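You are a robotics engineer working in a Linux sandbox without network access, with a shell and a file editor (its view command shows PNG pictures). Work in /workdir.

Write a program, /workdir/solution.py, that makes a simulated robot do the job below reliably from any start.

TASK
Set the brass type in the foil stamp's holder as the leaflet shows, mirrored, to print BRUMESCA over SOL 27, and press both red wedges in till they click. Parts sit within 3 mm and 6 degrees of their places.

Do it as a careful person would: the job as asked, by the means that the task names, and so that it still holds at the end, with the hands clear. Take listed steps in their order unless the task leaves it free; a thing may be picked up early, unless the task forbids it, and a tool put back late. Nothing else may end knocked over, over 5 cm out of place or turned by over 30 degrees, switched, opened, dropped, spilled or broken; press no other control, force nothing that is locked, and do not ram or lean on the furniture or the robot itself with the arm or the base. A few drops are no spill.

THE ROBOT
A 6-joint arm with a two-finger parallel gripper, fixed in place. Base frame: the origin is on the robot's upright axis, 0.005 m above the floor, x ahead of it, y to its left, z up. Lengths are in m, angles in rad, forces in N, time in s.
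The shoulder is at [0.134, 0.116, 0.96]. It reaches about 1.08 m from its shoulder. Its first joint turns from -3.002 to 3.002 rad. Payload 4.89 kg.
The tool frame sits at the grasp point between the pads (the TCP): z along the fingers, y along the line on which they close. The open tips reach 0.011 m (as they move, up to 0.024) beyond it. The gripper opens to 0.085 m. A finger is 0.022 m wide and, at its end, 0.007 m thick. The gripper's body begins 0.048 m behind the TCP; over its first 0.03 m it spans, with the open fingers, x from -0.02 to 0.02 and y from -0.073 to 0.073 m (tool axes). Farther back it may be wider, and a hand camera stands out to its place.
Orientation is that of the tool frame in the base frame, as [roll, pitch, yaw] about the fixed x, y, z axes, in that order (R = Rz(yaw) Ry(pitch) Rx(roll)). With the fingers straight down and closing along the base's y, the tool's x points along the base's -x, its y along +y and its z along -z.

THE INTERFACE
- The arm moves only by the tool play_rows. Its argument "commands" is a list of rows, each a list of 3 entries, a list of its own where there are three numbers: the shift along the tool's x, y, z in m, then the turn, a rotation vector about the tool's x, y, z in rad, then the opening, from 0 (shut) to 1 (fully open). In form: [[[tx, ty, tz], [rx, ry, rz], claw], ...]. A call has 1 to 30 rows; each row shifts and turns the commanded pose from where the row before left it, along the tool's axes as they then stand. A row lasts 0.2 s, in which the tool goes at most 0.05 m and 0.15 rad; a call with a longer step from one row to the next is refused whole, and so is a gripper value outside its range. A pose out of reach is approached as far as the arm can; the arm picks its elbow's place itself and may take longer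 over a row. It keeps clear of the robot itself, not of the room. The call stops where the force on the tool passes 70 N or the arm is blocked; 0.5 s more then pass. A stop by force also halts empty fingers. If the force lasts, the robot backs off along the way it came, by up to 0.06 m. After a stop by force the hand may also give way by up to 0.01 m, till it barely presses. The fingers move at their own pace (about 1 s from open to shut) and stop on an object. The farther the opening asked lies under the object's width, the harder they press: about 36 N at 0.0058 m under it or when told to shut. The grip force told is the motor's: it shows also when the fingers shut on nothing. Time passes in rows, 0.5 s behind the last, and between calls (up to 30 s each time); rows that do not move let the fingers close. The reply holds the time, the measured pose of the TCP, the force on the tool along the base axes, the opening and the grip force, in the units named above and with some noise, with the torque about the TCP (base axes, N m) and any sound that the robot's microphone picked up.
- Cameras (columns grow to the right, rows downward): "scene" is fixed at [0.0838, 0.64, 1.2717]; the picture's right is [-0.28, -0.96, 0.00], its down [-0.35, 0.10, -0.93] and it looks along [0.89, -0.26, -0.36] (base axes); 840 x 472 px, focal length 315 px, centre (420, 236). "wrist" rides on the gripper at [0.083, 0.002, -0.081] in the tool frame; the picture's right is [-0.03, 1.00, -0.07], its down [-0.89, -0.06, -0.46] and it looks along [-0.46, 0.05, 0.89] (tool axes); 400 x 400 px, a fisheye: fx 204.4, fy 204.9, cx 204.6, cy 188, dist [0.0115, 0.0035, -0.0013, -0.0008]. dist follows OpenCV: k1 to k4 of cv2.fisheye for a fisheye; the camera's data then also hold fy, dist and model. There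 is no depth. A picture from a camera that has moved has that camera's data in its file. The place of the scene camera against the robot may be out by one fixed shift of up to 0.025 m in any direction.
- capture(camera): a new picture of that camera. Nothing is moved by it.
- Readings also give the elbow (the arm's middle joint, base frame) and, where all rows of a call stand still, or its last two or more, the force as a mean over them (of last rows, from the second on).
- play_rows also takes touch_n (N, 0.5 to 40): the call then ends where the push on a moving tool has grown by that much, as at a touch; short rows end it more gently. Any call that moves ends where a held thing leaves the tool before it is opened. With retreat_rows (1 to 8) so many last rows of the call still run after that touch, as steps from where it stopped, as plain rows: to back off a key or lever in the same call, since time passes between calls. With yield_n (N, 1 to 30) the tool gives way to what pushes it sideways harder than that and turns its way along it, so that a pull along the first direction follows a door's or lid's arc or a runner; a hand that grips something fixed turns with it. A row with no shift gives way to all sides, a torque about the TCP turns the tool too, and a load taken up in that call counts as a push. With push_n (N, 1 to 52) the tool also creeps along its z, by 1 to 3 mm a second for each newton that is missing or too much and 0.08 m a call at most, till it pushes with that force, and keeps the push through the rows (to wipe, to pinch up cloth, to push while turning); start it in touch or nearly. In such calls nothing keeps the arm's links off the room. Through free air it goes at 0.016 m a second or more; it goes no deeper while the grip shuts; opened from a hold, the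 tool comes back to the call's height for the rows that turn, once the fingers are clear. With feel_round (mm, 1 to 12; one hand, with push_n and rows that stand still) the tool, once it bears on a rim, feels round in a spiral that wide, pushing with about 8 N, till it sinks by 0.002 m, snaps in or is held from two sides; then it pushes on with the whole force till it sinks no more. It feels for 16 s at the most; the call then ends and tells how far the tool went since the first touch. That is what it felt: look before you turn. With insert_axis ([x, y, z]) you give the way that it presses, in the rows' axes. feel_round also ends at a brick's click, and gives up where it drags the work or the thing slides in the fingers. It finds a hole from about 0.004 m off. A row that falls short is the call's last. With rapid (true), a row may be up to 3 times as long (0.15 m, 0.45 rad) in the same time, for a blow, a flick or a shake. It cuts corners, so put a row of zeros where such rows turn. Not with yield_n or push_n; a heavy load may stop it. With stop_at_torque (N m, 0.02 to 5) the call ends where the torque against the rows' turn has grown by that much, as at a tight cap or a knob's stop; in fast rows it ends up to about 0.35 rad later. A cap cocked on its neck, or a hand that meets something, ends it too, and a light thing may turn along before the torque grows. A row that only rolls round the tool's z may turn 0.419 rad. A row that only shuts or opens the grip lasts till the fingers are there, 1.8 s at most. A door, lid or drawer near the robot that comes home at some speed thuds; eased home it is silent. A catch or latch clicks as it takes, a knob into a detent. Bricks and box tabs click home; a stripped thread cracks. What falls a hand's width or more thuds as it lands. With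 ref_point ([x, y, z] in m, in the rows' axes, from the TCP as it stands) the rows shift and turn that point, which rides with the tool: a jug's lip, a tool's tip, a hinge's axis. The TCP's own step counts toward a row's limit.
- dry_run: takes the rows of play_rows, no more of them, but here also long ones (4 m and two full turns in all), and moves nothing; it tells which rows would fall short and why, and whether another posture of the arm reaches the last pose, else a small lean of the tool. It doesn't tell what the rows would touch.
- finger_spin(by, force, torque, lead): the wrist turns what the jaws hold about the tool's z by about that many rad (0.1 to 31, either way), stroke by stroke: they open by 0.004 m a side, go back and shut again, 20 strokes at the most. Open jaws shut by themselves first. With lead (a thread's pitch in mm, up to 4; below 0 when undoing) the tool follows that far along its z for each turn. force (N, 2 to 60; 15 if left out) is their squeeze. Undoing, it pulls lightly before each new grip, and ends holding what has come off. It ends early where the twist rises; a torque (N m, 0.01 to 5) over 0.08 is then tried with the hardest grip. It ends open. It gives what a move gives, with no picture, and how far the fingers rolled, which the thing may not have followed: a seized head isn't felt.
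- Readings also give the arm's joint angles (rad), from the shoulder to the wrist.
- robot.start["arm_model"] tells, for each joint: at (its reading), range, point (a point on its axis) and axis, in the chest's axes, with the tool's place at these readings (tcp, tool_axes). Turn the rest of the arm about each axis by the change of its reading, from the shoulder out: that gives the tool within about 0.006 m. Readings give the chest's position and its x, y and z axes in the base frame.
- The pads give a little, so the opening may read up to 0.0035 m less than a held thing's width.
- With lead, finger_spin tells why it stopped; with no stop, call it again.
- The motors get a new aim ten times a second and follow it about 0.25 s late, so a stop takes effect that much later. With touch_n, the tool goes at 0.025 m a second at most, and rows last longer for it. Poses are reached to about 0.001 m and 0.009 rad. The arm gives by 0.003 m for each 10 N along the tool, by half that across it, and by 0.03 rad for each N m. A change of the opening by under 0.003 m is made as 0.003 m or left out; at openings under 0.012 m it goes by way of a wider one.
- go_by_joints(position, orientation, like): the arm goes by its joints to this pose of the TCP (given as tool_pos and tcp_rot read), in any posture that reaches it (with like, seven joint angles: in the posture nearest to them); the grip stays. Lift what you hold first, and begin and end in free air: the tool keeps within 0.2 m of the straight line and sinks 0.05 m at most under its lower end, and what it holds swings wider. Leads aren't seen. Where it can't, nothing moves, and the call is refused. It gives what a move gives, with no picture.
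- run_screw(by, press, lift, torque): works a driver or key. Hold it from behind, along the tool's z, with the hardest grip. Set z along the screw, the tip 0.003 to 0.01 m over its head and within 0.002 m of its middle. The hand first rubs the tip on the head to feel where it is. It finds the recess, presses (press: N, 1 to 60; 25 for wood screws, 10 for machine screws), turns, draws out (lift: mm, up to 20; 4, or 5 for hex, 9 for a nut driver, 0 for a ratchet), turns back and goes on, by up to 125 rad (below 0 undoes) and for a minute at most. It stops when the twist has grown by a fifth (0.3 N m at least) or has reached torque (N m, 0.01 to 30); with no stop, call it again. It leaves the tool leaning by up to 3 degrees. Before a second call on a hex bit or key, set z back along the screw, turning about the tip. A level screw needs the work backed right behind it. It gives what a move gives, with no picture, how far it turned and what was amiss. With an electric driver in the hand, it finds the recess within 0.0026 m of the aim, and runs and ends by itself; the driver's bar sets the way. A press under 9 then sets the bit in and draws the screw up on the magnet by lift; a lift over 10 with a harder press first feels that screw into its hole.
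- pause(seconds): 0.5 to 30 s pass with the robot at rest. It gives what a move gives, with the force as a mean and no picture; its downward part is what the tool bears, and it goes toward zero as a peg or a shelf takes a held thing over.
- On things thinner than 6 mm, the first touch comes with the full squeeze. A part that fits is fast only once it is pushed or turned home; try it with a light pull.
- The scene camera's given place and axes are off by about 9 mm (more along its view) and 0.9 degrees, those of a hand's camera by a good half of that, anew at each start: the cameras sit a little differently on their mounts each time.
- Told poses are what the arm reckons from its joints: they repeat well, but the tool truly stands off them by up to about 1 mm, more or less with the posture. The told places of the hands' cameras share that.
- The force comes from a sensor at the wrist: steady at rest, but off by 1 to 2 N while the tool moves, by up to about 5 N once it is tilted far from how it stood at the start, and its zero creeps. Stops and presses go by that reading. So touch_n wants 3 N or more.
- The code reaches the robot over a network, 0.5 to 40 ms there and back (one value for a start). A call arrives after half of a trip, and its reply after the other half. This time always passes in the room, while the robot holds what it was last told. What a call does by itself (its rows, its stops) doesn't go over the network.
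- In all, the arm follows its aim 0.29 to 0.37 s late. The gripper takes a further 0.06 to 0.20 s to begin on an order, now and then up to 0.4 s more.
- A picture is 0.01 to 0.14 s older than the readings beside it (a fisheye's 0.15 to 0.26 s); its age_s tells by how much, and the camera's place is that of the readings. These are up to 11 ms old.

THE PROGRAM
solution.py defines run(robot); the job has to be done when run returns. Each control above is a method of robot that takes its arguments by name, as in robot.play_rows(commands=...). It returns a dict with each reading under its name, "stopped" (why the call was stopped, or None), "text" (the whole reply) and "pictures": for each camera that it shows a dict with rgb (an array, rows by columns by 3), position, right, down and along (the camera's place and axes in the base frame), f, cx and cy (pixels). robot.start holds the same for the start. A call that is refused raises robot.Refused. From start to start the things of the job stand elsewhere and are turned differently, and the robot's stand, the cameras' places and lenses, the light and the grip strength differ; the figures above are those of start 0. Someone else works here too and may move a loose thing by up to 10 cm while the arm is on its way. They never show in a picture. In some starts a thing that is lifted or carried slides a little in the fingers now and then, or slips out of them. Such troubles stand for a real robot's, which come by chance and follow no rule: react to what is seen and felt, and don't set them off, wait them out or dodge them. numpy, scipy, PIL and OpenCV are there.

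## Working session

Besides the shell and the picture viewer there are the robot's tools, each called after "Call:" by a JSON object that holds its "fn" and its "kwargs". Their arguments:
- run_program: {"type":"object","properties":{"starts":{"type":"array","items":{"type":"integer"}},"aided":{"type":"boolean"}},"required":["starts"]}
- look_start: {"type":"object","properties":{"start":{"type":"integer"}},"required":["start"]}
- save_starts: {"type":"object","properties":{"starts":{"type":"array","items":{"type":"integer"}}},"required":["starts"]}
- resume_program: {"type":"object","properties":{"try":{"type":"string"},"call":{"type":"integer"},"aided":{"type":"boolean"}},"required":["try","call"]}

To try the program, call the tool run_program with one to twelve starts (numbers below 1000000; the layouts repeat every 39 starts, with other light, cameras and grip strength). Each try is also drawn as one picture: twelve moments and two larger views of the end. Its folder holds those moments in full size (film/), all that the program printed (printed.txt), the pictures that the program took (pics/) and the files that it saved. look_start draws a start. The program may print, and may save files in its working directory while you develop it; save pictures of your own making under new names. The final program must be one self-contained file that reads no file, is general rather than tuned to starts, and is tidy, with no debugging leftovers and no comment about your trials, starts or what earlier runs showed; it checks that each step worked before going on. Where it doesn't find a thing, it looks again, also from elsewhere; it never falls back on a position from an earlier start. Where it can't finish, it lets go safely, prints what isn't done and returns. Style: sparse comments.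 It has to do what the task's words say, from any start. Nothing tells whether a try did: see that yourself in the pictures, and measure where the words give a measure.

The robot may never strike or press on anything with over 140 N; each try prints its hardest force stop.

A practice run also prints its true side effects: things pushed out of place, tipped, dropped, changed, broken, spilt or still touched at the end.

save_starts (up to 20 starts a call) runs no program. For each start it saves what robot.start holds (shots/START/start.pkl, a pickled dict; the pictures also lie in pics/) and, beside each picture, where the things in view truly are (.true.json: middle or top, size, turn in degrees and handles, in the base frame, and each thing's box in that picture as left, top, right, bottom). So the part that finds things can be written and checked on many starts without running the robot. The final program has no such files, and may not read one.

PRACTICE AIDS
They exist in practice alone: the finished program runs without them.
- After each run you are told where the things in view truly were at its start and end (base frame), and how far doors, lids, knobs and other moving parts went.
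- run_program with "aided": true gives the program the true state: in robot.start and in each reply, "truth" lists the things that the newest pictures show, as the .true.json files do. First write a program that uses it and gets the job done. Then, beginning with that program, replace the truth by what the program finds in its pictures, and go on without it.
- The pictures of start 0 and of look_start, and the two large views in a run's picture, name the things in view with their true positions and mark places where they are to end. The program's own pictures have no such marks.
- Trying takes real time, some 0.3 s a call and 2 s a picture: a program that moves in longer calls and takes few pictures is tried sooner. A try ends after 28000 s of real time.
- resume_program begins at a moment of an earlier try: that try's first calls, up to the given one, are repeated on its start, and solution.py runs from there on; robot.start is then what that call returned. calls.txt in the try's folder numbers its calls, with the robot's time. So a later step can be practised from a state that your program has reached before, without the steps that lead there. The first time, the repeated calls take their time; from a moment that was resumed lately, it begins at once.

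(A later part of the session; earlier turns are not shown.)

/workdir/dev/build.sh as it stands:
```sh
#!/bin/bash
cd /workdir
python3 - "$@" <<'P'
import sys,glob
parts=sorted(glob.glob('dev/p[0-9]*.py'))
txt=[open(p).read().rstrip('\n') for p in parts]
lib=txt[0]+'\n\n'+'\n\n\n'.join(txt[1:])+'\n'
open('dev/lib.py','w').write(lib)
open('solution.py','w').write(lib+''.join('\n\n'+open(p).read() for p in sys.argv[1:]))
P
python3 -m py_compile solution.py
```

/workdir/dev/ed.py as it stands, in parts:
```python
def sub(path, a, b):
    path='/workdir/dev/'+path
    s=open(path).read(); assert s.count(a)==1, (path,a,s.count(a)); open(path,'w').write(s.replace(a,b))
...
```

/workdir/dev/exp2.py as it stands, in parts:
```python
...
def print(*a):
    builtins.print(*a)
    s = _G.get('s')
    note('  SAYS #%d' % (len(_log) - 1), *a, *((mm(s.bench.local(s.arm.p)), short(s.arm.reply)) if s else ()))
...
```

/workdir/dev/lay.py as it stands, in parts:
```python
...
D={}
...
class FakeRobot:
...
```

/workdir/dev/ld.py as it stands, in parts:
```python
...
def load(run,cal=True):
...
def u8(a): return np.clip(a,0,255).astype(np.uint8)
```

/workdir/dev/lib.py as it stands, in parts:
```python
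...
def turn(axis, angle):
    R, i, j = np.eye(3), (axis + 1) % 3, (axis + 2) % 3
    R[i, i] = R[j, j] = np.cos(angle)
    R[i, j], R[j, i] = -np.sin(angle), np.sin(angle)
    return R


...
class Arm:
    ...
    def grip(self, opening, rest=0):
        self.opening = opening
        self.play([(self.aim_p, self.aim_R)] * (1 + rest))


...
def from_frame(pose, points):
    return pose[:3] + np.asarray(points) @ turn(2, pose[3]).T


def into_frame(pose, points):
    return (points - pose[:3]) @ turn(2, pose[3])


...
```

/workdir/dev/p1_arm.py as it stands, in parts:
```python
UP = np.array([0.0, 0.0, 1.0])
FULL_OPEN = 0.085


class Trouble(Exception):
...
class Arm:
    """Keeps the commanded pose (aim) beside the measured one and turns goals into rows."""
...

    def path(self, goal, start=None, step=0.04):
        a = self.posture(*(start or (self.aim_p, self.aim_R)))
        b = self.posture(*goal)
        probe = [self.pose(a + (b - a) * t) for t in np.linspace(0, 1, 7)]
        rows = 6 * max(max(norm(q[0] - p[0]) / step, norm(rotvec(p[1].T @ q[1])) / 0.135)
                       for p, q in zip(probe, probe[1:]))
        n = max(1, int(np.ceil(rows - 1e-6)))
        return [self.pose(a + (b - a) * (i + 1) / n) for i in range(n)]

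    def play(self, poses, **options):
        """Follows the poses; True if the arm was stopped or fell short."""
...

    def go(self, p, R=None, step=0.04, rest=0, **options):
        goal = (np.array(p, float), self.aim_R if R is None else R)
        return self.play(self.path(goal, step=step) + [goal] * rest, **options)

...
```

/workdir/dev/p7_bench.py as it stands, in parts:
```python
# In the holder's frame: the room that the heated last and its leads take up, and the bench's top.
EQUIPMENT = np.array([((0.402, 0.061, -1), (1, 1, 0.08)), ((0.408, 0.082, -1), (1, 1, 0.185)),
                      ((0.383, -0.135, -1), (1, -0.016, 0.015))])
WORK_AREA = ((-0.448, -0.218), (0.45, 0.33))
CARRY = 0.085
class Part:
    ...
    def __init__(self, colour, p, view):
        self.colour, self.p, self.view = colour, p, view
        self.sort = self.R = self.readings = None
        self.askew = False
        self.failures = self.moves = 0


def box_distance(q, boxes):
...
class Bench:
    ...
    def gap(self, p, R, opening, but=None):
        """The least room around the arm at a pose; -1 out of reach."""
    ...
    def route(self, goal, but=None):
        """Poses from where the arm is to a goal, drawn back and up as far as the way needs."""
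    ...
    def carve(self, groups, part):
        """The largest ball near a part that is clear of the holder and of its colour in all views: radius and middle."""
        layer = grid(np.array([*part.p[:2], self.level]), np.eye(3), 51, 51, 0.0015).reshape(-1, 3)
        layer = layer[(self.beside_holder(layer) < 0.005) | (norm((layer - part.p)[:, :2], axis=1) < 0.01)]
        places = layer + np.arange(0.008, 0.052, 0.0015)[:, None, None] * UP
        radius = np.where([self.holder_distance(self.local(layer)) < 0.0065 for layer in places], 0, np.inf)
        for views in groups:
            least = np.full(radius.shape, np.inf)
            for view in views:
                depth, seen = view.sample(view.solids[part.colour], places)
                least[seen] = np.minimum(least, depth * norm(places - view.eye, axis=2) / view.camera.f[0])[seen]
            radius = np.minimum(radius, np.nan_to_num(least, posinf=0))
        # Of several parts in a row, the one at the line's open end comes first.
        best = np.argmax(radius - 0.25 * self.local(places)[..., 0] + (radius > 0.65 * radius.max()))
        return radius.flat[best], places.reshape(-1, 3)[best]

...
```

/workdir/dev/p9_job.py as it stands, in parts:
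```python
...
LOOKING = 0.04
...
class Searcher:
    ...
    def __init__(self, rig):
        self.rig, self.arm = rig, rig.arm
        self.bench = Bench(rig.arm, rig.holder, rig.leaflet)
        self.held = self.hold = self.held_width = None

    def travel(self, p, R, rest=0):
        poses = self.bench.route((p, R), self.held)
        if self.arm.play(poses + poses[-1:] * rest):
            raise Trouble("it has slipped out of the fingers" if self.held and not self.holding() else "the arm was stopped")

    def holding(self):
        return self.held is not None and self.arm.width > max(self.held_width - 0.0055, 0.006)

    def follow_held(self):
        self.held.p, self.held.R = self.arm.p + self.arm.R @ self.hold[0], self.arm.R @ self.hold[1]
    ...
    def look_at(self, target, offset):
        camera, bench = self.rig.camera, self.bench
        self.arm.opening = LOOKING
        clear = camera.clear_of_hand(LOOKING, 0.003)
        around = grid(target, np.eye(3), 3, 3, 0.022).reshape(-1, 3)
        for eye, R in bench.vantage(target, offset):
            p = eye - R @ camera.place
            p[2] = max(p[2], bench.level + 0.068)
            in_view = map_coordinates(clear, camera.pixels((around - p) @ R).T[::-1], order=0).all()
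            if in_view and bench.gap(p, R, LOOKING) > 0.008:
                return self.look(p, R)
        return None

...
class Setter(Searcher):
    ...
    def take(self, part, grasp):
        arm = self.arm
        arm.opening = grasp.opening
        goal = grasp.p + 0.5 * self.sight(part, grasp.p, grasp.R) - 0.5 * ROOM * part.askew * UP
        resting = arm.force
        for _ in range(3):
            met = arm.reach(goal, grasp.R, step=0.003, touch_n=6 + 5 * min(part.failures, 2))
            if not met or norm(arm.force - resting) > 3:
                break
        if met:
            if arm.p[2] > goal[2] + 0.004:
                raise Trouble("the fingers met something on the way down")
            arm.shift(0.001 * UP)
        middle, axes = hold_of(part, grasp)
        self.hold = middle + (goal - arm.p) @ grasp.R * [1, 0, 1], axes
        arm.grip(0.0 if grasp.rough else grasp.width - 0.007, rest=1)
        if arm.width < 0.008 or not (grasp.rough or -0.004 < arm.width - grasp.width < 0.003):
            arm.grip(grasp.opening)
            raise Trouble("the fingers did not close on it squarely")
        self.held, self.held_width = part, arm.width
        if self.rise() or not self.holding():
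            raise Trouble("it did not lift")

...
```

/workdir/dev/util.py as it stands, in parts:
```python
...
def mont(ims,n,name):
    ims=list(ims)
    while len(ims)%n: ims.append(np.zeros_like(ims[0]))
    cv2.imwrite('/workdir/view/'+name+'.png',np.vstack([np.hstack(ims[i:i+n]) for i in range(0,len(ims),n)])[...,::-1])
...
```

```bash
cd /workdir && cat dev/lay.py dev/devlog.py dev/exp2.py dev/exp7.py dev/sum.sh dev/feas.py dev/ed.py
```

```text
from ld import *
D={}
for k,v in pickle.load(open('/workdir/dev/layouts.pkl','rb')).items():
    if v and (v[0]%39 not in D or len(v[2])>=len(D[v[0]%39][2])): D[v[0]%39]=v
class FakeRobot:
    def __init__(s,n): s.start=pickle.load(open(f'/workdir/shots/{n}/start.pkl','rb'))
def bench_of(n):
    b=Bench(Arm(FakeRobot(n)),D[n][1],pickle.load(open('/workdir/dev/leaf.pkl','rb'))[n])
    for t in D[n][2]:
        if 'slug' not in t['name'] and 'wedge' not in t['name']: continue
        sort=WEDGE if 'wedge' in t['name'] else BLANK if 'blank' in t['name'] else {'two':'2','seven':'7','four':'4'}.get(t['name'].split()[1],t['name'].split()[1].upper())
        p=Part(colour_of(sort),np.array(t['centre']),None);p.sort=sort;p.t=t
        b.loose.append(p)
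    return b
if __name__=='__main__':
    img=np.full((640,1100,3),255,np.uint8)
    def px(q): return int(550+q[0]*1000),int(380-q[1]*1000)
    cv2.rectangle(img,px((-.1,-.05)),px((.1,.05)),(0,0,0),1)
    cv2.rectangle(img,px((-.21,.1275)),px((.21,.33)),(0,0,0),1)
    cv2.rectangle(img,px((.401,.06)),px((.6,.33)),(0,0,0),1)
    for n in sorted(D):
        b=bench_of(n)
        print(n,b.local(b.arm.shoulder)[:2].round(2),end=' ')
        for p in b.loose:
            q=b.local(p.p); d=norm((p.p-b.arm.shoulder)[:2])
            cv2.circle(img,px(q),3,(255,0,0) if p.t['tilt']>30 else (0,0,255),-1 if p.sort==WEDGE else 1)
            if q[1]>0.08 or d>0.92 or d<0.42 or q[0]>0.37: cv2.putText(img,f'{n}:{d:.2f}',px(q),0,0.4,(0,0,0))
    mont([img],1,'a')
def runs_by_layout():
    out={}
    for k,v in sorted(pickle.load(open('/workdir/dev/layouts.pkl','rb')).items()):
        if v: out[v[0]%39]=k
    return out
def mosaic(V,pose,pitch=0.0025):
    P=grid(from_frame(pose,[0.02,0.06,0]),turn(2,pose[3]),int(1.04/pitch),int(0.62/pitch),pitch)
    best=np.full(P.shape[:2],9.);im=np.zeros(P.shape,np.float32)
    for v in V:
        s,seen=v.sample(v.rgb,P)
        d=v.eye-P;c=np.sum(d*d,axis=2)/d[...,2]
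        m=seen&(c<best);im[m]=s[m];best[m]=c[m]
    px=lambda x,y:(int((x-0.02)/pitch+P.shape[1]/2),int(P.shape[0]/2-(y-0.06)/pitch))
    return u8(im[::-1]).copy(),px
def crop(v,p,col='brass',size=120,out=300):
    c=v.pixels(p)*2+.5;im=cv2.resize(u8(v.rgb),None,fx=2,fy=2,interpolation=cv2.INTER_CUBIC)
    im=u8(im*(0.6+0.4*v.clear.repeat(2,0).repeat(2,1))[...,None]).copy()
    if col: cv2.drawContours(im,cv2.findContours(v.masks[col],0,1)[0],-1,(0,255,0))
    cv2.circle(im,tuple(np.int32(c)),1,(0,0,255),-1)
    return cv2.resize(cv2.getRectSubPix(im,(size,size),tuple(map(float,c))),(out,out))
def replay(run,first,last):
    V,pose=load(run);L=pickle.load(open(glob.glob(f'/workdir/runs/{run}/log.pkl')[0],'rb'))
    n=int(run.split('start')[1])%39
    b=Bench(Arm(FakeRobot(n)),pose,L[-1][3])
    for v in V[first:last+1]: b.update(v)
    return V,b
import pickle, time, builtins, traceback
np.set_printoptions(suppress=True, linewidth=200, legacy='1.25')
_f = open('notes.txt', 'w')
_log = []
def note(*a): builtins.print(*a, file=_f, flush=True)
def mm(v): return np.round(np.array(v) * 1000, 1)
def _picture(self):
    r = self.robot.capture(camera='wrist')
    if not _log: _log.append(('start', np.array(self.robot.start['tool_pos']), Rotation.from_euler('xyz', self.robot.start['tcp_rot']).as_matrix(), self.robot.start['grip_width'], self.robot.start['pictures']['wrist'], self.robot.start.get('truth')))
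    import sys
    _log.append((sys._getframe(1).f_code.co_name + '/' + sys._getframe(2).f_code.co_name, self.arm.p, self.arm.R, self.arm.width, r['pictures']['wrist'], r.get('truth')))
    v = View(self.camera, r['pictures']['wrist']['rgb'], self.arm.p, self.arm.R, self.arm.width)
    v.truth, v.index = r.get('truth'), len(_log) - 1
    return v
Rig.picture = _picture
def save_log(rig):
    pickle.dump(_log + [('result', rig.holder, rig.camera.error, rig.leaflet)], open('log.pkl', 'wb'))
def wrapm(cls, name, after=None, before=None):
    f = getattr(cls, name)
    def g(self, *a, **k):
        if before: before(self, *a, **k)
        r = 'EXC'
        try:
            r = f(self, *a, **k)
            return r
        finally:
            if after: after(self, r, *a, **k)
    setattr(cls, name, g)
_G = {}
wrapm(Rig, '__init__', lambda self, r, robot: _G.update(rig=self))
wrapm(Setter, '__init__', lambda self, r, rig: (_G.update(s=self), note('holder', rig.holder.round(4), rig.camera.error.round(4), mm(self.bench.local(rig.leaflet[:3])))))
def near_truth(p):
    return [t for t in _log[-1][5] or [] if norm((np.array(t['centre']) - p)[:2]) < 0.012]
def n_inspect(self, r, part):
    note('  inspect #%d' % (len(_log) - 1), part.sort, 'ASKEW' * part.askew, mm(self.bench.local(part.p)), None if part.R is None else part.R[2].round(1) + 0, [(t['name'], mm(part.p - t['centre']).tolist(), t['tilt']) for t in near_truth(part.p)], len(self.bench.loose))
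wrapm(Searcher, 'inspect', n_inspect)
wrapm(Bench, 'carve', lambda self, r, g, part: note('    carve #%d' % (len(_log) - 1), part.colour, mm(r[0]), mm(self.local(r[1])), [len(x) for x in g]))
wrapm(Searcher, 'survey', lambda self, r, *a: note('  SURVEY #%d' % (len(_log) - 1), a, len(self.bench.loose)))
wrapm(Setter, 'fill_slot', None, lambda self: note('==', len(self.bench.set), SLOTS[len(self.bench.set)][0], self.arm.reply['time_s']))
def n_take(self, r, part, g):
    note('  take', np.round(self.arm.posture(g.p, g.R), 2), 'ROUGH' * bool(g.rough), 'skew', round(g.skew, 2), 'w', mm(g.width), mm(self.arm.width), 'room', mm(room_for(self.bench, g.p, g.R, g.opening, part)), 'grip', self.arm.reply['grip_force'])
wrapm(Setter, 'take', n_take)
wrapm(Setter, 'drag', lambda self, r, part, p, R, way: note('  DRAG', np.round(self.arm.posture(p, R), 2), mm(way @ self.bench.axes), mm(self.bench.local(part.p))))
def b_insert(self, place): _G['seat'] = []
wrapm(Arm, 'reach', lambda self, r, *a, **k: k.get('step') == 0.0016 and _G['seat'].append(_G['s'].bench.local(self.p + self.R @ _G['s'].hold[0])))
wrapm(Setter, 'insert', lambda self, r, place: note('  insert #%d' % (len(_log) - 1), 'seat', [mm(s - place).tolist() for s in _G['seat']], 'RETRY' * (len(_G['seat']) > 1)), b_insert)
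def n_track(self, r, view, part, **k):
    if r is None or norm(r - part.p) > 0.001: note('    track #%d' % view.index, None if r is None else mm((r - part.p) @ self.bench.axes))
wrapm(Setter, 'track', n_track)
wrapm(Setter, 'sits', lambda self, r, view, i: r or note('  sits #%d' % view.index, i, 'NO '))
wrapm(Setter, 'press', lambda self, r: note('  PRESS', self.arm.clicks, self.locked))
def short(reply): return '%s f%s w%s %s' % (reply['time_s'], reply['force'], reply['grip_width'], (reply['stopped'] or '')[:70])
def print(*a):
    builtins.print(*a)
    s = _G.get('s')
    note('  SAYS #%d' % (len(_log) - 1), *a, *((mm(s.bench.local(s.arm.p)), short(s.arm.reply)) if s else ()))
def n_play(self, r, poses, **o):
    if self.reply.get('heard'): note('  HEARD', self.reply['heard'], o, self.reply['time_s'])
wrapm(Arm, 'play', n_play)
_run = run
def run(robot):
    t0 = time.process_time()
    try:
        _run(robot)
        rig = _G['rig']
        note('END', rig.arm.reply['time_s'], len(_log), round(time.process_time() - t0))
    except Exception:
        note('CRASH', traceback.format_exc())
    finally:
        save_log(_G['rig'])
_insert = Setter.insert
def _bad_insert(self, place):
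    if 'rng' not in _G: _G['rng'] = np.random.default_rng(int(abs(self.rig.camera.error).sum() * 1e7)); _G['n'] = 0
    rng, n = _G['rng'], len(self.bench.set)
    if rng.random() < (0.15 if n < 9 else 0.4) and _G['n'] < 6:
        _G['n'] += 1
        q = self.bench.point(rng.uniform(-0.1, 0.1), rng.uniform(-0.05, 0.05), CARRY)
        R = turn(2, rng.uniform(-0.6, 0.6)) @ self.bench.axes @ self.hold[1].T
        self.travel(q, R)
        note('  HEARD FORCED DROP', n, self.held.sort, mm(self.bench.local(q)))
        self.arm.grip(0.03); self.arm.grip(0.013)
        raise Trouble('dropped on purpose')
    return _insert(self, place)
Setter.insert = _bad_insert
#!/bin/bash
cd /workdir/runs
n=${1:-$(ls | tail -1 | cut -c1-3)}
for d in ${n}_*; do echo "## $d $(tail -1 $d/notes.txt | cut -c1-150) $(grep -c 'Both lines' $d/notes.txt)"; grep -E "SAYS|CRASH|Error|RETRY|NO |ASKEW|ROUGH|DRAG|carve|HEARD|SURVEY|inspect #[0-9]+ None" $d/notes.txt | grep -v "HEARD snap {'push\|(-0.02, 0.21)\|Both lines" | cut -c1-${3:-150} | (head -${2:-12}; cat >/dev/null); done
from lay import *
import time
def trypart(b,p):
    t=time.time()
    g=setting_grasp(b,p); kind='set'
    if not g:
        pl=plan_move(b,p,ROOM)
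        if not pl:
            if plan_drag(b,p): return 'drag',0,time.time()-t
            pl=plan_move(b,p,-.004)
            if not pl: return 'FAIL',0,time.time()-t
        g=pl[0]; kind='rough' if g.rough else 'move'
    room=room_for(b,g.p,g.R,g.opening,p)
    b.arm.aim_p,b.arm.aim_R=b.point(0,-0.05,0.1),pointing(b.holder[3]-np.pi/2);b.arm.opening=b.arm.width=g.opening
    try: b.route((above(b,g.p),g.R))
    except Trouble: kind='noroute'
    return kind,room,time.time()-t
if __name__=='__main__':
  C=Counter()
  for n in sorted(D):
    b=bench_of(n)
    for p in b.loose:
        p.R=turn(2,np.radians(p.t['yaw'])+np.pi)@attitudes(WEDGE)[0] if p.t['tilt']>30 else turn(2,np.radians(p.t['yaw']));p.p[2]=b.level+rest_height(p.sort,p.R)
        k,room,t=trypart(b,p);C[k,p.sort==WEDGE]+=1
        if (k not in('set','move') or room<ROOM or t>3) and p.sort not in 'P4': print(n,p.sort,b.local(p.p)[:2].round(3),k,round(room,4),round(t,1),flush=True)
  print(C,[(n,len(bench_of(n).loose)) for n in D if len(bench_of(n).loose)<16])
def sub(path, a, b):
    path='/workdir/dev/'+path
    s=open(path).read(); assert s.count(a)==1, (path,a,s.count(a)); open(path,'w').write(s.replace(a,b))
def between(path, a, b, new):
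    path='/workdir/dev/'+path
    s=open(path).read(); i=s.index(a); j=s.index(b,i) if b else len(s); open(path,'w').write(s[:i]+new+s[j:])
```

```bash
cd /workdir && cat py; cat dev/ld.py; grep -n "SAYS" runs/031_start40/notes.txt | cut -c1-220 | head -8; cd dev && ../py - <<'E'
from lay import *
V,pose=load('031_start40')
print(len(V))
ims=[]
for i in (91,92,93,94,103,104):
    v=V[i]; print(i,np.round(into_frame(pose,v.eye)*1000))
    ims.append(u8(v.rgb).copy())
mont(ims,3,'a')
E
```

```text
#!/bin/bash
PYTHONPATH=/workdir/dev:$PYTHONPATH OMP_NUM_THREADS=1 OPENBLAS_NUM_THREADS=1 python3 "$@"
import sys,glob,pickle; sys.path.insert(0,'/workdir/dev')
from lib import *
from util import mont
np.set_printoptions(suppress=True,linewidth=200,legacy='1.25')
def load(run,cal=True):
    L=pickle.load(open((glob.glob(f'/workdir/runs/{run}/log.pkl')+glob.glob(f'/workdir/runs/{run}*/log.pkl'))[0],'rb'))
    cam=Camera(L[0][4],L[0][1],L[0][2]);pose=None
    for l in L:
        if l[0]=='result':
            pose=l[1]
            if cal: cam.correct(l[2])
    V=[]
    for l in L:
        if l[0]!='result':
            v=View(cam,l[4]['rgb'],l[1],l[2],l[3]);v.tag=l[0];v.truth=l[5];v.pic=l[4];V.append(v)
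    return V,pose
def u8(a): return np.clip(a,0,255).astype(np.uint8)
31:  SAYS #42 C: dropped on purpose [ 29.9 -27.6  84.8] 246.3 f[-0.2, 0.2, 0.8] w0.0131 
59:  SAYS #80 S: dropped on purpose [-22.9  41.7  85. ] 477.3 f[-0.3, 0.6, 0.3] w0.0131 
66:  SAYS #94 S: the arm was stopped [-355.9  278.9   68.2] 533.4 f[0.1, -1.1, -0.6] w0.0403 stopped in row 6: the force on the tool passed its limit at 164 N (the
70:  SAYS #104 S: the arm was stopped [-332.9  283.3   68.1] 572.9 f[-0.2, -1.0, 1.2] w0.0403 stopped in row 23: the force on the tool passed its limit at 91 N (the
74:  SAYS #114 S: the arm was stopped [-337.5  283.6   66.5] 611.4 f[-0.5, -1.6, 0.8] w0.0387 stopped in row 30: the force on the tool passed its limit at 92 N (the
87:  SAYS #134 O: dropped on purpose [62.3 21.9 84.4] 731.3 f[0.1, 0.3, 0.0] w0.0131 
107:  SAYS #175 blank: the arm was stopped [-332.7  283.5   68.1] 925.5 f[-0.1, -4.1, -1.1] w0.04 stopped in row 23: the force on the tool passed its limit at 89 N (the
113:  SAYS #197 blank: the arm was stopped [-334.1  284.3   68.9] 999.2 f[1.0, -0.9, 0.8] w0.04 stopped in row 24: the force on the tool passed its limit at 92 N (the
424
91 [-59. 114. 155.]
92 [-312.  194.  155.]
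93 [-224.  110.  155.]
94 [-394.  106.  155.]
103 [-221.  112.  156.]
104 [-391.  105.  155.]
```

Call:
{"fn": "look_start", "kwargs": {"start": 40}}

```text
time_s: 0.0
tool_pos: [0.2785, 0.3963, 1.0329]
tcp_rot: [3.141, -0.002, -3.138]
force: [0.0, 0.0, 0.0]
moment: [0.0, 0.0, 0.0]
grip_width: 0.0851
grip_force: 0.1
joint angles: [0.766, -0.105, 0.0, 1.953, 1.847, 1.571, 0.764]
elbow: [0.0231, -0.026, 1.383]
chest position: [-0.0001, -0.0, 0.96]
chest axes: [[1.0, 0.0001, 0.0], [-0.0001, 1.0, 0.0], [0.0, 0.0, 1.0]]
pictures: runs/032_start40/pics/000_scene.png, runs/032_start40/pics/000_wrist.png
```

View /workdir/view/a.png

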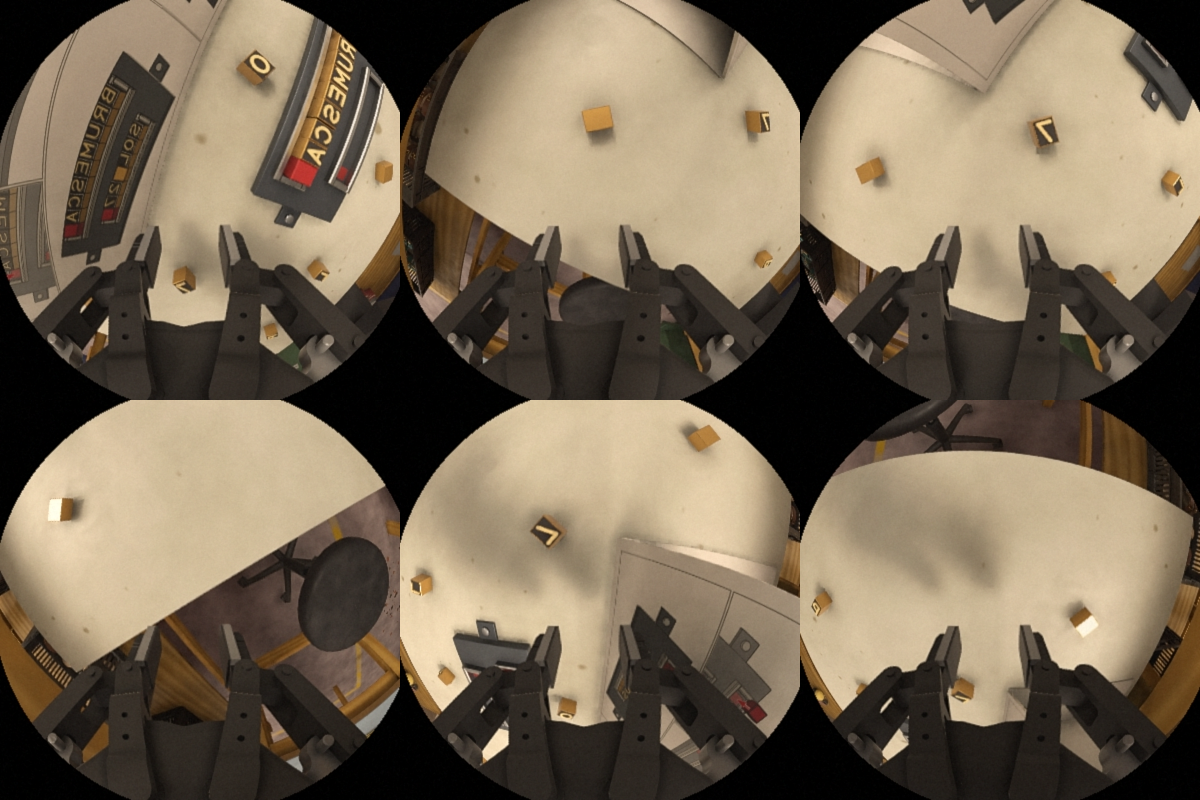

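View /workdir/runs/032_start40/pics/000_scene.png

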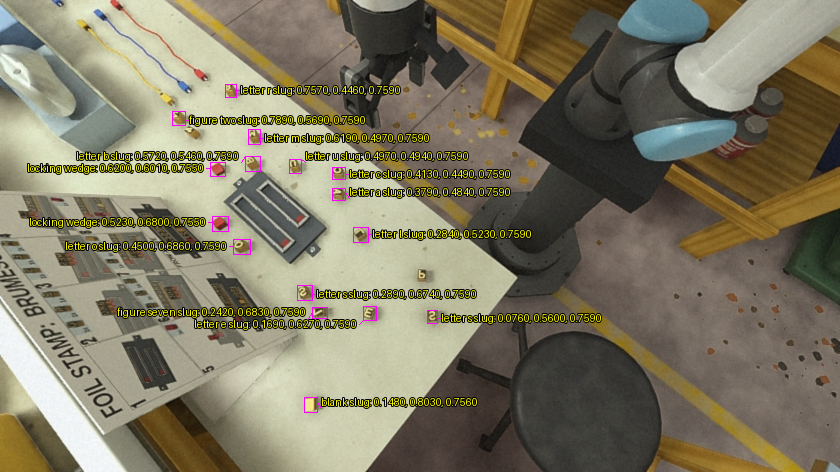

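```bash
cd /workdir && ls runs/031_start40 runs/031_start40/film | head -40; cd dev && ../py - <<'E'
from lay import *
from PIL import Image
ims=[np.array(Image.open(f'/workdir/shots/{n}/pics/000_scene.png').convert('RGB')) for n in (0,2,3,4)]
mont(ims,2,'a')
E
```

```text
runs/031_start40:
calls.txt
film
film.png
log.pkl
notes.txt
pics
printed.txt
solution.py

runs/031_start40/film:
00_0s.png
01_49s.png
02_103s.png
03_166s.png
04_262s.png
05_412s.png
06_631s.png
07_779s.png
08_962s.png
09_1186s.png
10_1468s.png
11_1761s.png
```

View /workdir/view/a.png

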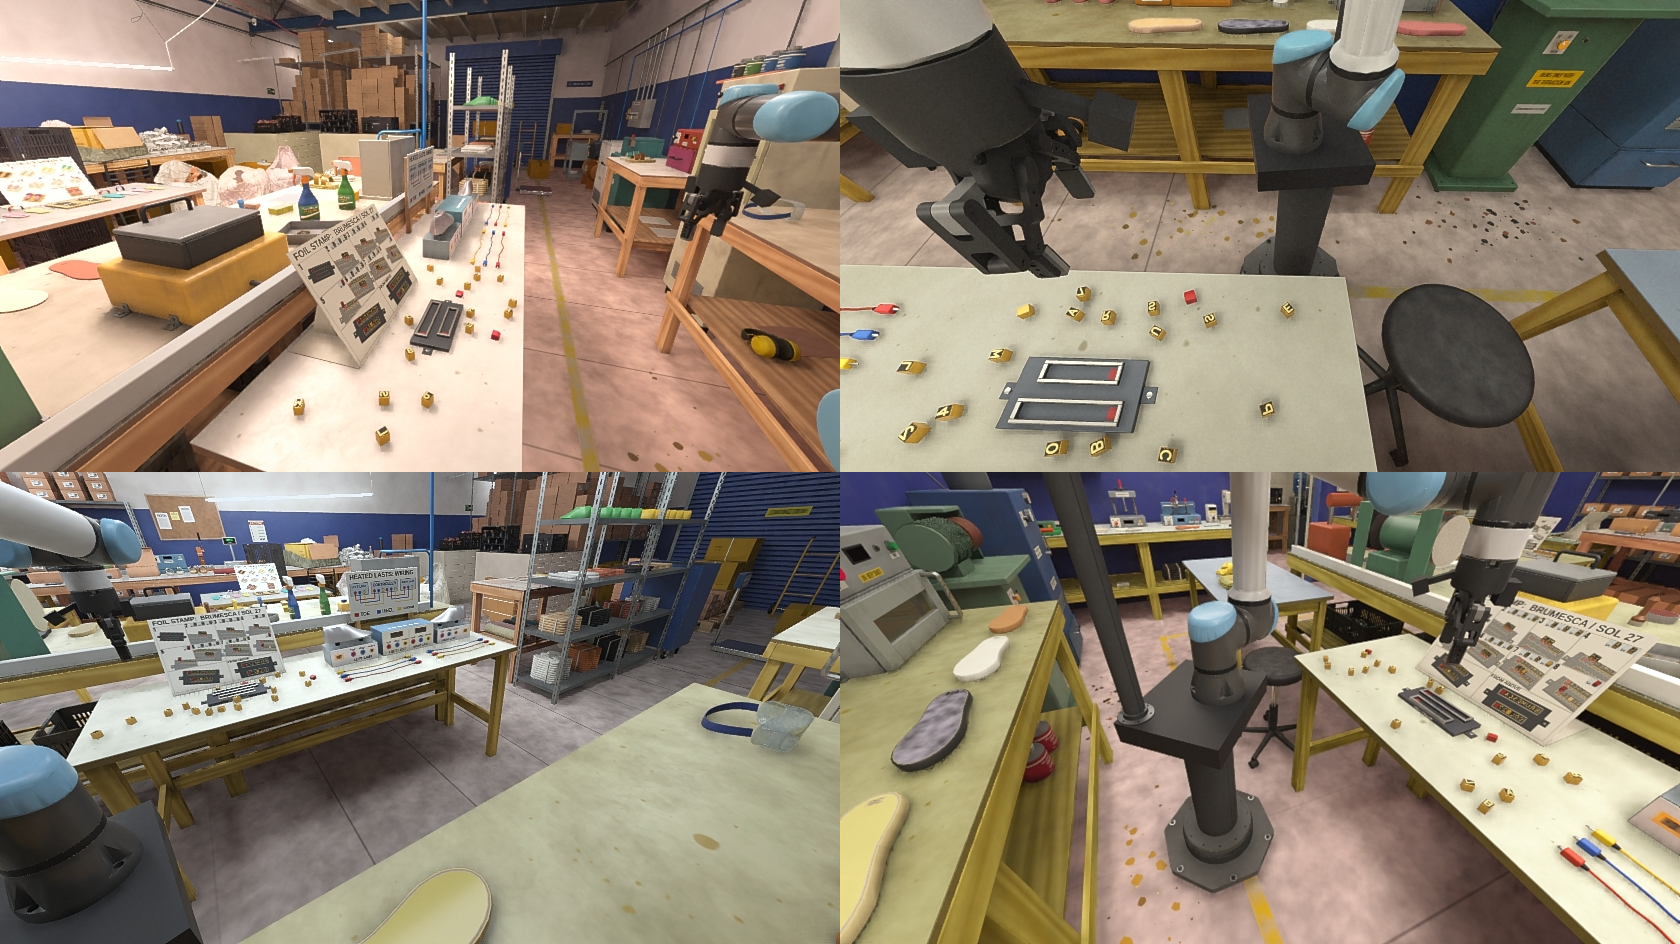

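```bash
cd /workdir/dev && ../py - <<'E'
from lay import *
from PIL import Image
def ray(n,u,v):
    s=pickle.load(open(f'/workdir/shots/{n}/start.pkl','rb'))['pictures']['scene']
    d=np.array(s['along'])+(u-s['cx'])/s['f']*np.array(s['right'])+(v-s['cy'])/s['f']*np.array(s['down'])
    pose=D[n%39][1]
    return into_frame(pose,np.array(s['position'])), d@turn(2,pose[3])
def proj(n,q):
    s=pickle.load(open(f'/workdir/shots/{n}/start.pkl','rb'))['pictures']['scene']
    d=from_frame(D[n%39][1],q)-np.array(s['position'])
    z=d@np.array(s['along'])
    return np.column_stack([s['cx']+s['f']*d@np.array(s['right'])/z,s['cy']+s['f']*d@np.array(s['down'])/z]),z
ims=[]
for n in (0,1,3,4):
    im=np.array(Image.open(f'/workdir/shots/{n}/pics/000_scene.png').convert('RGB'))
    print(n,D[n][0],ray(n,400,200)[0].round(2))
    for (y,z),c in (((0.33,0),(255,0,0)),((0.33,0.1),(0,255,0)),((0.33,0.2),(0,0,255)),((0.33,0.3),(255,0,255))):
        q=np.column_stack([np.linspace(-0.7,0.7,57),np.full(57,y),np.full(57,z)])
        uv,zz=proj(n,q)
        for p,k in zip(uv,zz):
            if k>0.05 and abs(p).max()<3000: cv2.circle(im,tuple(np.int32(p)),2,c,-1)
    ims.append(im)
mont(ims,2,'a')
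E
```

```text
0 0 [-0.7  -0.18  0.54]
1 1 [-0.21 -0.11  0.67]
3 3 [ 0.04 -1.3   0.53]
4 4 [ 0.43 -0.73  0.53]
```

View /workdir/view/a.png

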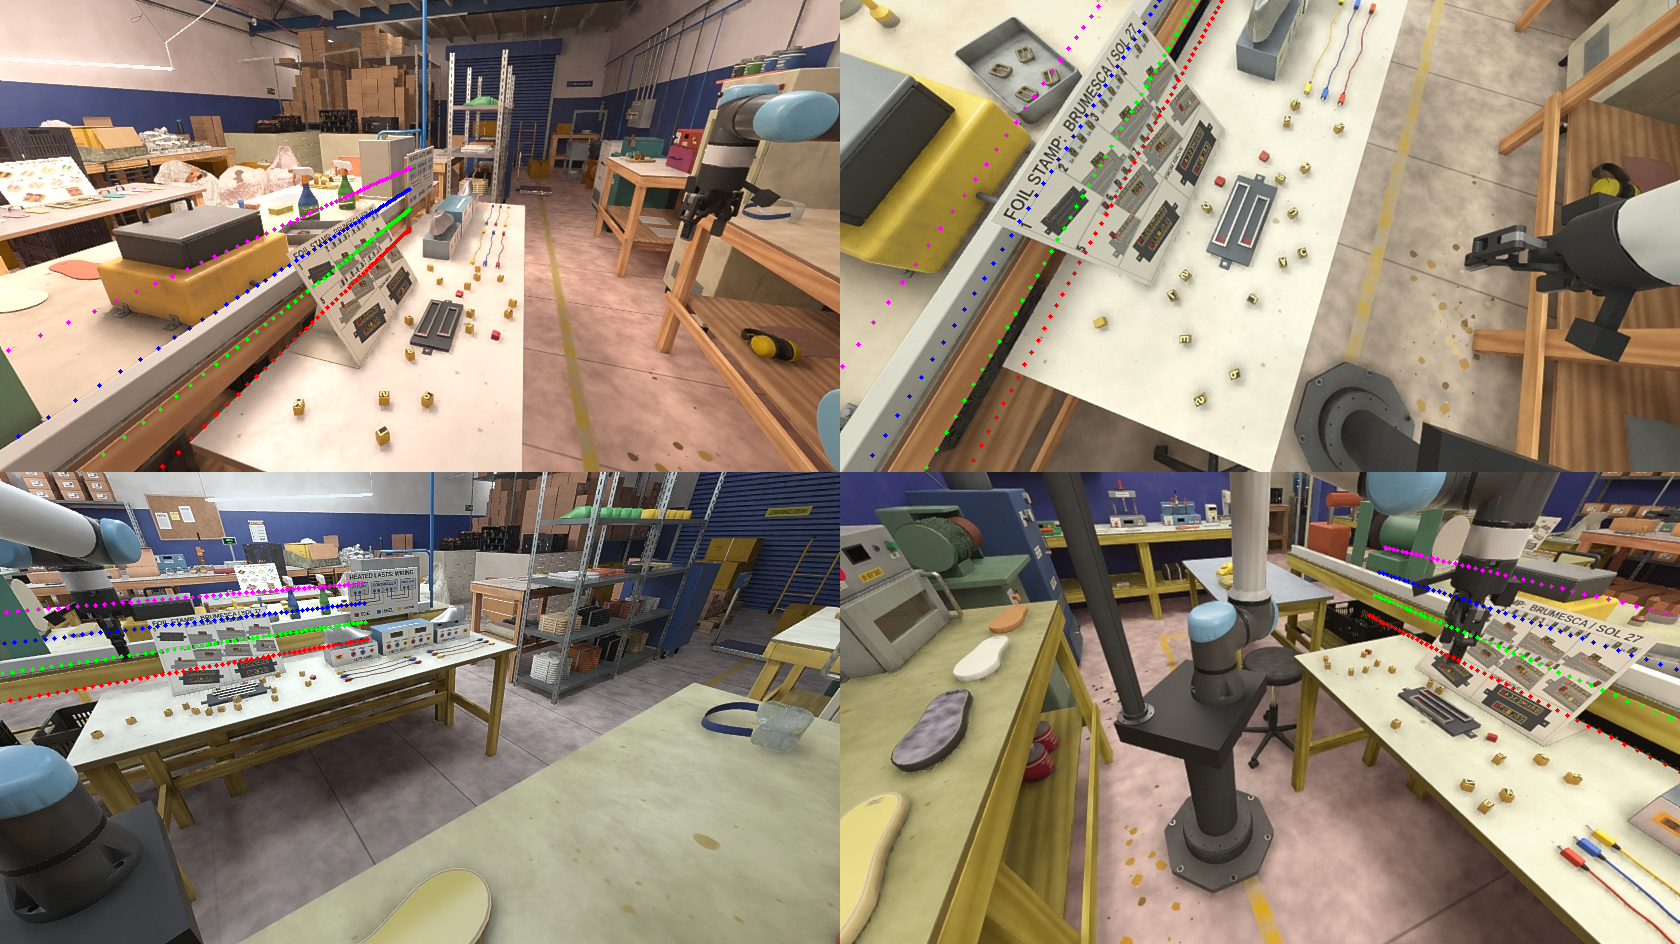

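```bash
cd /workdir && ./py - <<'E'
from ed import *
sub('p7_bench.py','''# In the holder's frame: the room that the heated last and its leads take up, and the bench's top.
EQUIPMENT = np.array([((0.402, 0.061, -1), (1, 1, 0.08)), ((0.408, 0.082, -1), (1, 1, 0.185)),
                      ((0.383, -0.135, -1), (1, -0.016, 0.015))])
''','''# In the holder's frame: the heated last, its leads, all that stands behind and left of the bench; then the bench's top.
EQUIPMENT = np.array([((0.402, 0.061, -1), (1, 1, 0.08)), ((0.408, 0.082, -1), (1, 1, 0.185)),
                      ((0.383, -0.135, -1), (1, -0.016, 0.015)), ((-2, 0.32, -1), (2, 2, 1)), ((-2, -2, -1), (-0.7, 2, 0.3))])
''')
sub('p1_arm.py','def path(self, goal, start=None, step=0.04)','def path(self, goal, start=None, step=STRIDE)')
sub('p1_arm.py','def go(self, p, R=None, step=0.04,','def go(self, p, R=None, step=STRIDE,')
sub('p1_arm.py','FULL_OPEN = 0.085\n','FULL_OPEN = 0.085\nSTRIDE = 0.025\n')
sub('p9_job.py','''        self.held = self.hold = self.held_width = None

    def travel(self, p, R, rest=0):
        poses = self.bench.route((p, R), self.held)
        if self.arm.play(poses + poses[-1:] * rest):
            raise Trouble("it has slipped out of the fingers" if self.held and not self.holding() else "the arm was stopped")
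''','''        self.held = self.hold = self.held_width = None
        self.barred = []

    def travel(self, p, R, rest=0):
        poses = self.bench.route((p, R), self.held)
        if self.arm.play(poses + poses[-1:] * rest):
            if self.held and not self.holding():
                raise Trouble("it has slipped out of the fingers")
            self.barred.append(p)
            raise Trouble("the arm was stopped")
''')
sub('p9_job.py','''            if in_view and bench.gap(p, R, LOOKING) > 0.008:
''','''            if in_view and all(norm(p - place) > 0.05 for place in self.barred) and bench.gap(p, R, LOOKING) > 0.008:
''')
E
dev/build.sh dev/devlog.py dev/exp2.py; cd dev; ../py - <<'E'
from lay import *
print([(n,into_frame(D[n][1],Arm(FakeRobot(n)).shoulder)[:2].round(2).tolist()) for n in sorted(D) if abs(into_frame(D[n][1],Arm(FakeRobot(n)).shoulder)[0])>0.3])
E
time ../py feas.py | tail -30; cat p8_plan.py
```

```text
[(0, [-0.36, -0.72]), (1, [-0.37, -0.62]), (2, [-0.35, -0.59]), (5, [-0.3, -0.63]), (7, [-0.33, -0.63]), (9, [-0.37, -0.61]), (10, [-0.33, -0.71]), (17, [-0.36, -0.73]), (18, [-0.34, -0.67])]
5 A [0.183 0.157] rough 0.0029 1.2
6 U [0.39  0.085] rough 0.0031 1.0
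7 wedge [-0.038 -0.064] rough 0.0032 1.4
9 wedge [0.25 0.21] drag 0 1.3
Counter({('set', False): 242, ('move', True): 34, ('move', False): 29, ('rough', False): 2, ('rough', True): 1, ('drag', True): 1}) [(10, 14)]
ROOM = 0.0025
SLACK = 0.011
SET_BACK = 0.0058
LEANS = (0, -0.3, -0.48, -0.58, 0.3, 0.5, 0.65, 0.8, 0.9, 1.0, 1.1)


class Grasp:
    """A pose for closing the fingers. A rough grasp leaves it open how the part comes to lie between them."""

    def __init__(self, tip, R, width, skew=0.0, rough=False):
        self.p, self.R, self.width, self.skew, self.rough = tip - tip_reach(width) * R[:, 2], R, width, skew, rough
        self.opening = width * np.cos(skew) + 0.021 * abs(np.sin(skew)) + SLACK


def above(bench, p):
    return np.array([p[0], p[1], max(bench.level + CARRY, p[2] + 0.03)])


def room_for(bench, p, R, opening, part):
    room = bench.gap(p, R, opening, part)
    return room if room < -0.01 else min(room, bench.gap(above(bench, p), R, opening, part))


def setting_grasp(bench, part):
    """An upright grasp that leaves free the side which will meet the line, or None."""
    if part.askew or part.R[2, 2] < 0.97:
        return None
    foot = part.p - rest_height(part.sort, part.R) * UP
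    options = []
    for flip, side, height in product((0, np.pi) if part.sort in REVERSIBLE else (0,), (0, np.pi),
                                      (0.0115,) if part.sort == BLANK else (0.0125, 0.0155)):
        yaw = heading(part.R[:, 0]) + flip
        grasp = Grasp(foot + turn(2, yaw) @ [-SET_BACK, 0, height], pointing(yaw + side), 0.02)
        room = room_for(bench, grasp.p, grasp.R, grasp.opening, part)
        if room >= ROOM:
            cost = 100 * height - 200 * min(room, 0.008) + 0.1 * abs(bench.arm.posture(grasp.p, grasp.R)[5])
            options.append((cost, grasp, yaw))
    if not options:
        return None
    _, grasp, yaw = min(options, key=lambda option: option[0])
    part.R = turn(2, yaw)
    return grasp


def moving_grasps(part):
    """Grasps across a part's level axes with the turn about each that stands it up, plainest first."""
    top = 2 * rest_height(part.sort, part.R)
    foot = part.p - top / 2 * UP
    tries = part.failures + max(part.moves - 2, 0)
    options, variety = [], np.random.default_rng(tries)
    for axis, side in product(np.argsort(abs(part.R[2]))[:2], (-1, 1)):
        if abs(part.R[2, axis]) > 0.35:
            continue
        yaw, width = heading(part.R[:, axis]) + side * np.pi / 2, np.ptp(corners(part.sort)[:, axis])
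        tilt = np.arctan2(part.R[:, 2] @ turn(2, yaw)[:, 0], part.R[2, 2])
        turns = [] if axis == 2 else [(0, tilt)] if abs(tilt) < 1.7 else [(0, tilt - np.sign(tilt) * np.pi / 2)]
        if axis == 2 or abs(tilt) > 0.8:
            turns.append((6 + 2 * (axis == 2), 0))
        for (detour, swing), skew, lean, along, lift in product(
                turns, np.linspace(-0.78, 0.78, 9), LEANS, np.linspace(-0.01, 0.01, 11), (0, 0.003, 0.006, 0.009)):
            height = max(0.008, 0.0035 + 0.011 * abs(np.sin(lean))) + lift
            play = 0.0101 * np.cos(0.8 * lean) - 0.006 * abs(skew) + 0.005 * abs(np.sin(lean)) * (abs(swing) < 0.5)
            covered = abs(along - 0.009 * np.sin(lean)) < play
            if covered and -0.6 < lean + swing < 1.12 and height < top - 0.0025 and min(abs(skew), abs(swing)) < 0.5:
                cost = detour + abs(lean) + 3 * abs(skew) + 150 * abs(along - 0.006 * np.sin(lean)) + 150 * lift
                cost += min(tries, 3) * variety.random()
                options.append((cost, yaw + skew, lean, along, height, width, skew, swing))
    for cant, (_, yaw, lean, along, height, width, skew, swing) in product((0, 0.17, -0.17), sorted(options)):
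        if not cant or abs(swing) < 0.5:
            tip, R = foot + turn(2, yaw) @ [along, 0, height], turn(2, yaw) @ turn(0, cant) @ pointing(0, lean)
            yield Grasp(tip, R, width, skew, cant or abs(skew) > 0.5), swing


def rough_grasps(bench, part):
    """Wide, deep grasps for a part whose attitude is not known, plainest first."""
    over_rails = bench.level + RAIL_TOP + ROOM + 1e-4
    heights = [z for z in over_rails + 0.003 * np.arange(-7, 9) if -0.0105 < z - part.p[2] < 0.002]
    options, variety = [], np.random.default_rng(bench.setbacks)
    for eighth, lean, along, z, opening in product(range(8), (0, -0.3, 0.3), np.linspace(-0.01, 0.01, 11), heights, (0.044, 0.036)):
        cost = eighth % 2 * 2 + 4 * abs(lean) + 100 * abs(along) + 400 * z - 100 * opening
        options.append((cost + 0.5 * part.failures * variety.random(), eighth, lean, along, z, opening))
    for _, eighth, lean, along, z, opening in sorted(options):
        yaw = heading(part.R[:, 0]) + eighth * np.pi / 4
        grasp = Grasp(part.p * [1, 1, 0] + turn(2, yaw) @ [along, 0, z + 0.011 * abs(lean)], pointing(yaw, lean), 0.018, rough=True)
        grasp.opening = opening
        yield grasp, 0.0


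def levelled(R):
    """The nearest axes with which the fingers close along a level line."""
    return spin(np.arcsin(R[2, 1]) * turn(2, heading(R[:, 1]))[:, 1]) @ R


def hold_of(part, grasp):
    """A part's middle and axes in the tool frame once the fingers have squared it up."""
    return (part.p - grasp.p) @ grasp.R * [1, 0, 1], levelled(grasp.R).T @ turn(2, grasp.skew) @ part.R


def landing(bench, part, hold, R, opening, spots, least=-0.004):
    """The tool's pose that stands a held part on one of the spots, tilted like R; or None."""
    height = rest_height(part.sort, R @ hold[1]) - (R @ hold[0])[2]
    balls = hand_balls(round(opening, 3))
    under = np.min(height + balls[:, :3] @ R[2] - balls[:, 3])
    if under < least:
        return None
    height += max(0.004 - under, 0)
    for spot in spots:
        options = []
        for yaw in np.arange(16) * np.pi / 8:
            turned = turn(2, yaw) @ R
            p = spot - (turned @ hold[0]) * [1, 1, 0] + height * UP
            room = room_for(bench, p, turned, opening, part)
            if room >= ROOM:
                pitch, _, roll = bench.arm.posture(p, turned)[3:]
                # A part left lying is easiest to stand up with its head towards the robot.
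                away = (turned @ hold[1])[:2, 2] @ (spot - bench.arm.shoulder)[:2]
                options.append((0.3 * abs(wrap(yaw)) + 0.2 * abs(roll) + abs(pitch) + 3 * away, (p, turned)))
        if options:
            return min(options, key=lambda option: option[0])[1]
    return None


def plan_move(bench, part, least):
    """A grasp, and the tool's tilt for putting the part down, that bring it nearer to being set; or None."""
    spots, best = bench.free_spots(part), None
    for grasp, swing in rough_grasps(bench, part) if part.askew else moving_grasps(part):
        room = room_for(bench, grasp.p, grasp.R, grasp.opening, part)
        if room >= least and bench.gap(grasp.p, grasp.R, grasp.width, part) >= least:
            R = levelled(grasp.R) @ turn(1, swing)
            if landing(bench, part, hold_of(part, grasp), R, grasp.opening, spots, ROOM):
                best, least = (grasp, R), min(room + 0.0015, ROOM)
                if room >= ROOM:
                    break
    return best


def plan_drag(bench, part):
    """The tool's pose with the shut fingertips on top of a part, and the way to draw it into the open; or None."""
    ways = []
    for angle in np.arange(16) * np.pi / 8:
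        track = np.linspace(part.p, part.p + 0.06 * turn(2, angle)[:, 0], 13)
        q = bench.local(track)
        room = np.min([bench.furniture_distance(track), bench.holder_distance(q), bench.parts_distance(q, part),
                       (q[:, :2] - WORK_AREA[0]).min(axis=1)], axis=0)
        if room.min() > min(room[0] - 0.001, 0.018):
            ways.append((norm(q[-1, :2] - [0, -0.1]) - min(room[-1], 0.06), track[-1] - track[0]))
    top = part.p + (corners(part.sort) @ part.R[2]).max() * UP
    tips = grid(tip_reach(0) * UP, np.diag([22, 14, 0]), 2, 2, 0.001).reshape(-1, 3)
    for (_, way), lean, roll, yaw in product(sorted(ways, key=lambda way: way[0])[:4], (0, 0.4, -0.4, 0.8),
                                             (0, np.pi / 2, -np.pi / 2), np.arange(32) * np.pi / 16):
        R = pointing(yaw, lean) @ turn(2, roll)
        p = top - 0.06 * way - R @ tips[tips @ R[2] < (tips @ R[2]).min() + 1e-4].mean(axis=0)
        if all(room_for(bench, p + t * way, R, 0.0, part) >= 2 * ROOM for t in (0, 0.5, 1)):
            return p, R, way
    return None
real	0m19.846s
user	0m19.783s
sys	0m0.062s
```

```bash
cd /workdir && grep -n -B4 -A3 "squarely" runs/031_start41/notes.txt | cut -c1-190 | head -50
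```

```text
94-  SAYS #121 O: dropped on purpose [-1.2  1.1 84.1] 713.8 f[-1.0, 0.1, 0.4] w0.0131 
95-    carve #128 brass 11.1 [ 4.4 21.8 44. ] [1, 2, 2]
96-  inspect #128 slug ASKEW [ 4.4 21.8 44. ] [0. 0. 1.] [('letter e slug', [3.9, -5.9, 21.2], 0)] 9
97-  take [ 0.73  0.6   0.81 -0.    0.   -2.3 ] ROUGH skew 0.0 w 18.0 43.5 room 5.0 grip 0.2
98:  SAYS #129 O: the fingers did not close on it squarely [ 5.3 22.  59.7] 741.2 f[-0.8, 0.2, 0.4] w0.0435 
99-    carve #135 brass 10.0 [ 4.3  9.7 27.5] [1, 2, 2]
100-  inspect #135 slug ASKEW [ 4.3  9.7 27.5] [0. 0. 1.] [('letter o slug', [-1.6, 11.1, 1.7], 41)] 8
101-  take [ 0.6   0.53  0.79 -0.13  0.27  1.11] ROUGH skew 0.0 w 18.0 16.0 room -0.5 grip 28.7
--
123-  SAYS #168 2: dropped on purpose [-19.6   4.   85.2] 960.1 f[-0.5, -0.1, -0.4] w0.0131 
124-    carve #175 brass 11.2 [-15.3  20.   44. ] [1, 2, 2]
125-  inspect #175 slug ASKEW [-15.3  20.   44. ] [0. 0. 1.] [('letter s slug', [1.1, -7.3, 21.2], 0)] 7
126-  take [ 0.75  0.59  0.81 -0.    0.    0.82] ROUGH skew 0.0 w 18.0 44.0 room 5.0 grip 0.1
127:  SAYS #176 2: the fingers did not close on it squarely [-15.4  17.9  60.2] 988.5 f[-0.5, 0.3, 0.0] w0.044 
128-    carve #182 brass 11.4 [-14.2  20.9  44. ] [1, 2, 2]
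129-  inspect #182 slug ASKEW [-14.2  20.9  44. ] [0. 0. 1.] [('letter s slug', [2.4, -6.5, 21.2], 0)] 7
130-  take [ 0.75  0.59  0.81 -0.    0.    2.39] ROUGH skew 0.0 w 18.0 44.5 room 6.7 grip 0.1
131:  SAYS #183 2: the fingers did not close on it squarely [-12.6  20.1  68.4] 1018.0 f[-0.5, 0.0, -0.6] w0.0445 
132-    carve #189 brass 13.5 [-16.5  21.2  44. ] [1, 2, 2]
133-  inspect #189 slug ASKEW [-16.5  21.2  44. ] [0. 0. 1.] [('letter s slug', [0.1, -6.0, 21.2], 0)] 6
134-  take [ 0.76  0.59  0.81 -0.    0.    2.39] ROUGH skew 0.0 w 18.0 44.5 room 6.7 grip 0.2
135:  SAYS #190 2: the fingers did not close on it squarely [-17.5  20.9  61.9] 1047.3 f[-1.0, 0.8, 2.3] w0.0445 
136-    carve #196 brass 11.0 [-17.4   9.7  27.5] [1, 2, 2]
137-  inspect #196 slug ASKEW [-17.4   9.7  27.5] [0. 0. 1.] [('figure two slug', [1.9, 11.7, 1.7], 52)] 6
138-  take [ 0.74  0.57  0.8  -0.    0.   -2.39] ROUGH skew 0.0 w 18.0 16.0 room 3.3 grip 28.6
```

```bash
cd /workdir && ./py - <<'E'
from ed import *
sub('p7_bench.py','''        self.failures = self.moves = 0
''','''        self.failures = self.moves = 0
        self.missed_at = []
''')
sub('p7_bench.py','''        for views in groups:
            least''','''        for p in part.missed_at[-2:]:
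            radius[norm(places - p, axis=2) < 0.009] = 0
        for views in groups:
            least''')
sub('p9_job.py','''            arm.grip(grasp.opening)
            raise Trouble("the fingers did not''','''            part.missed_at += [part.p] * (arm.width < 0.008 and part.askew)
            arm.grip(grasp.opening)
            raise Trouble("the fingers did not''')
E
dev/build.sh dev/devlog.py dev/exp2.py; python3 -c "import solution"
```

```text
(no output)
```

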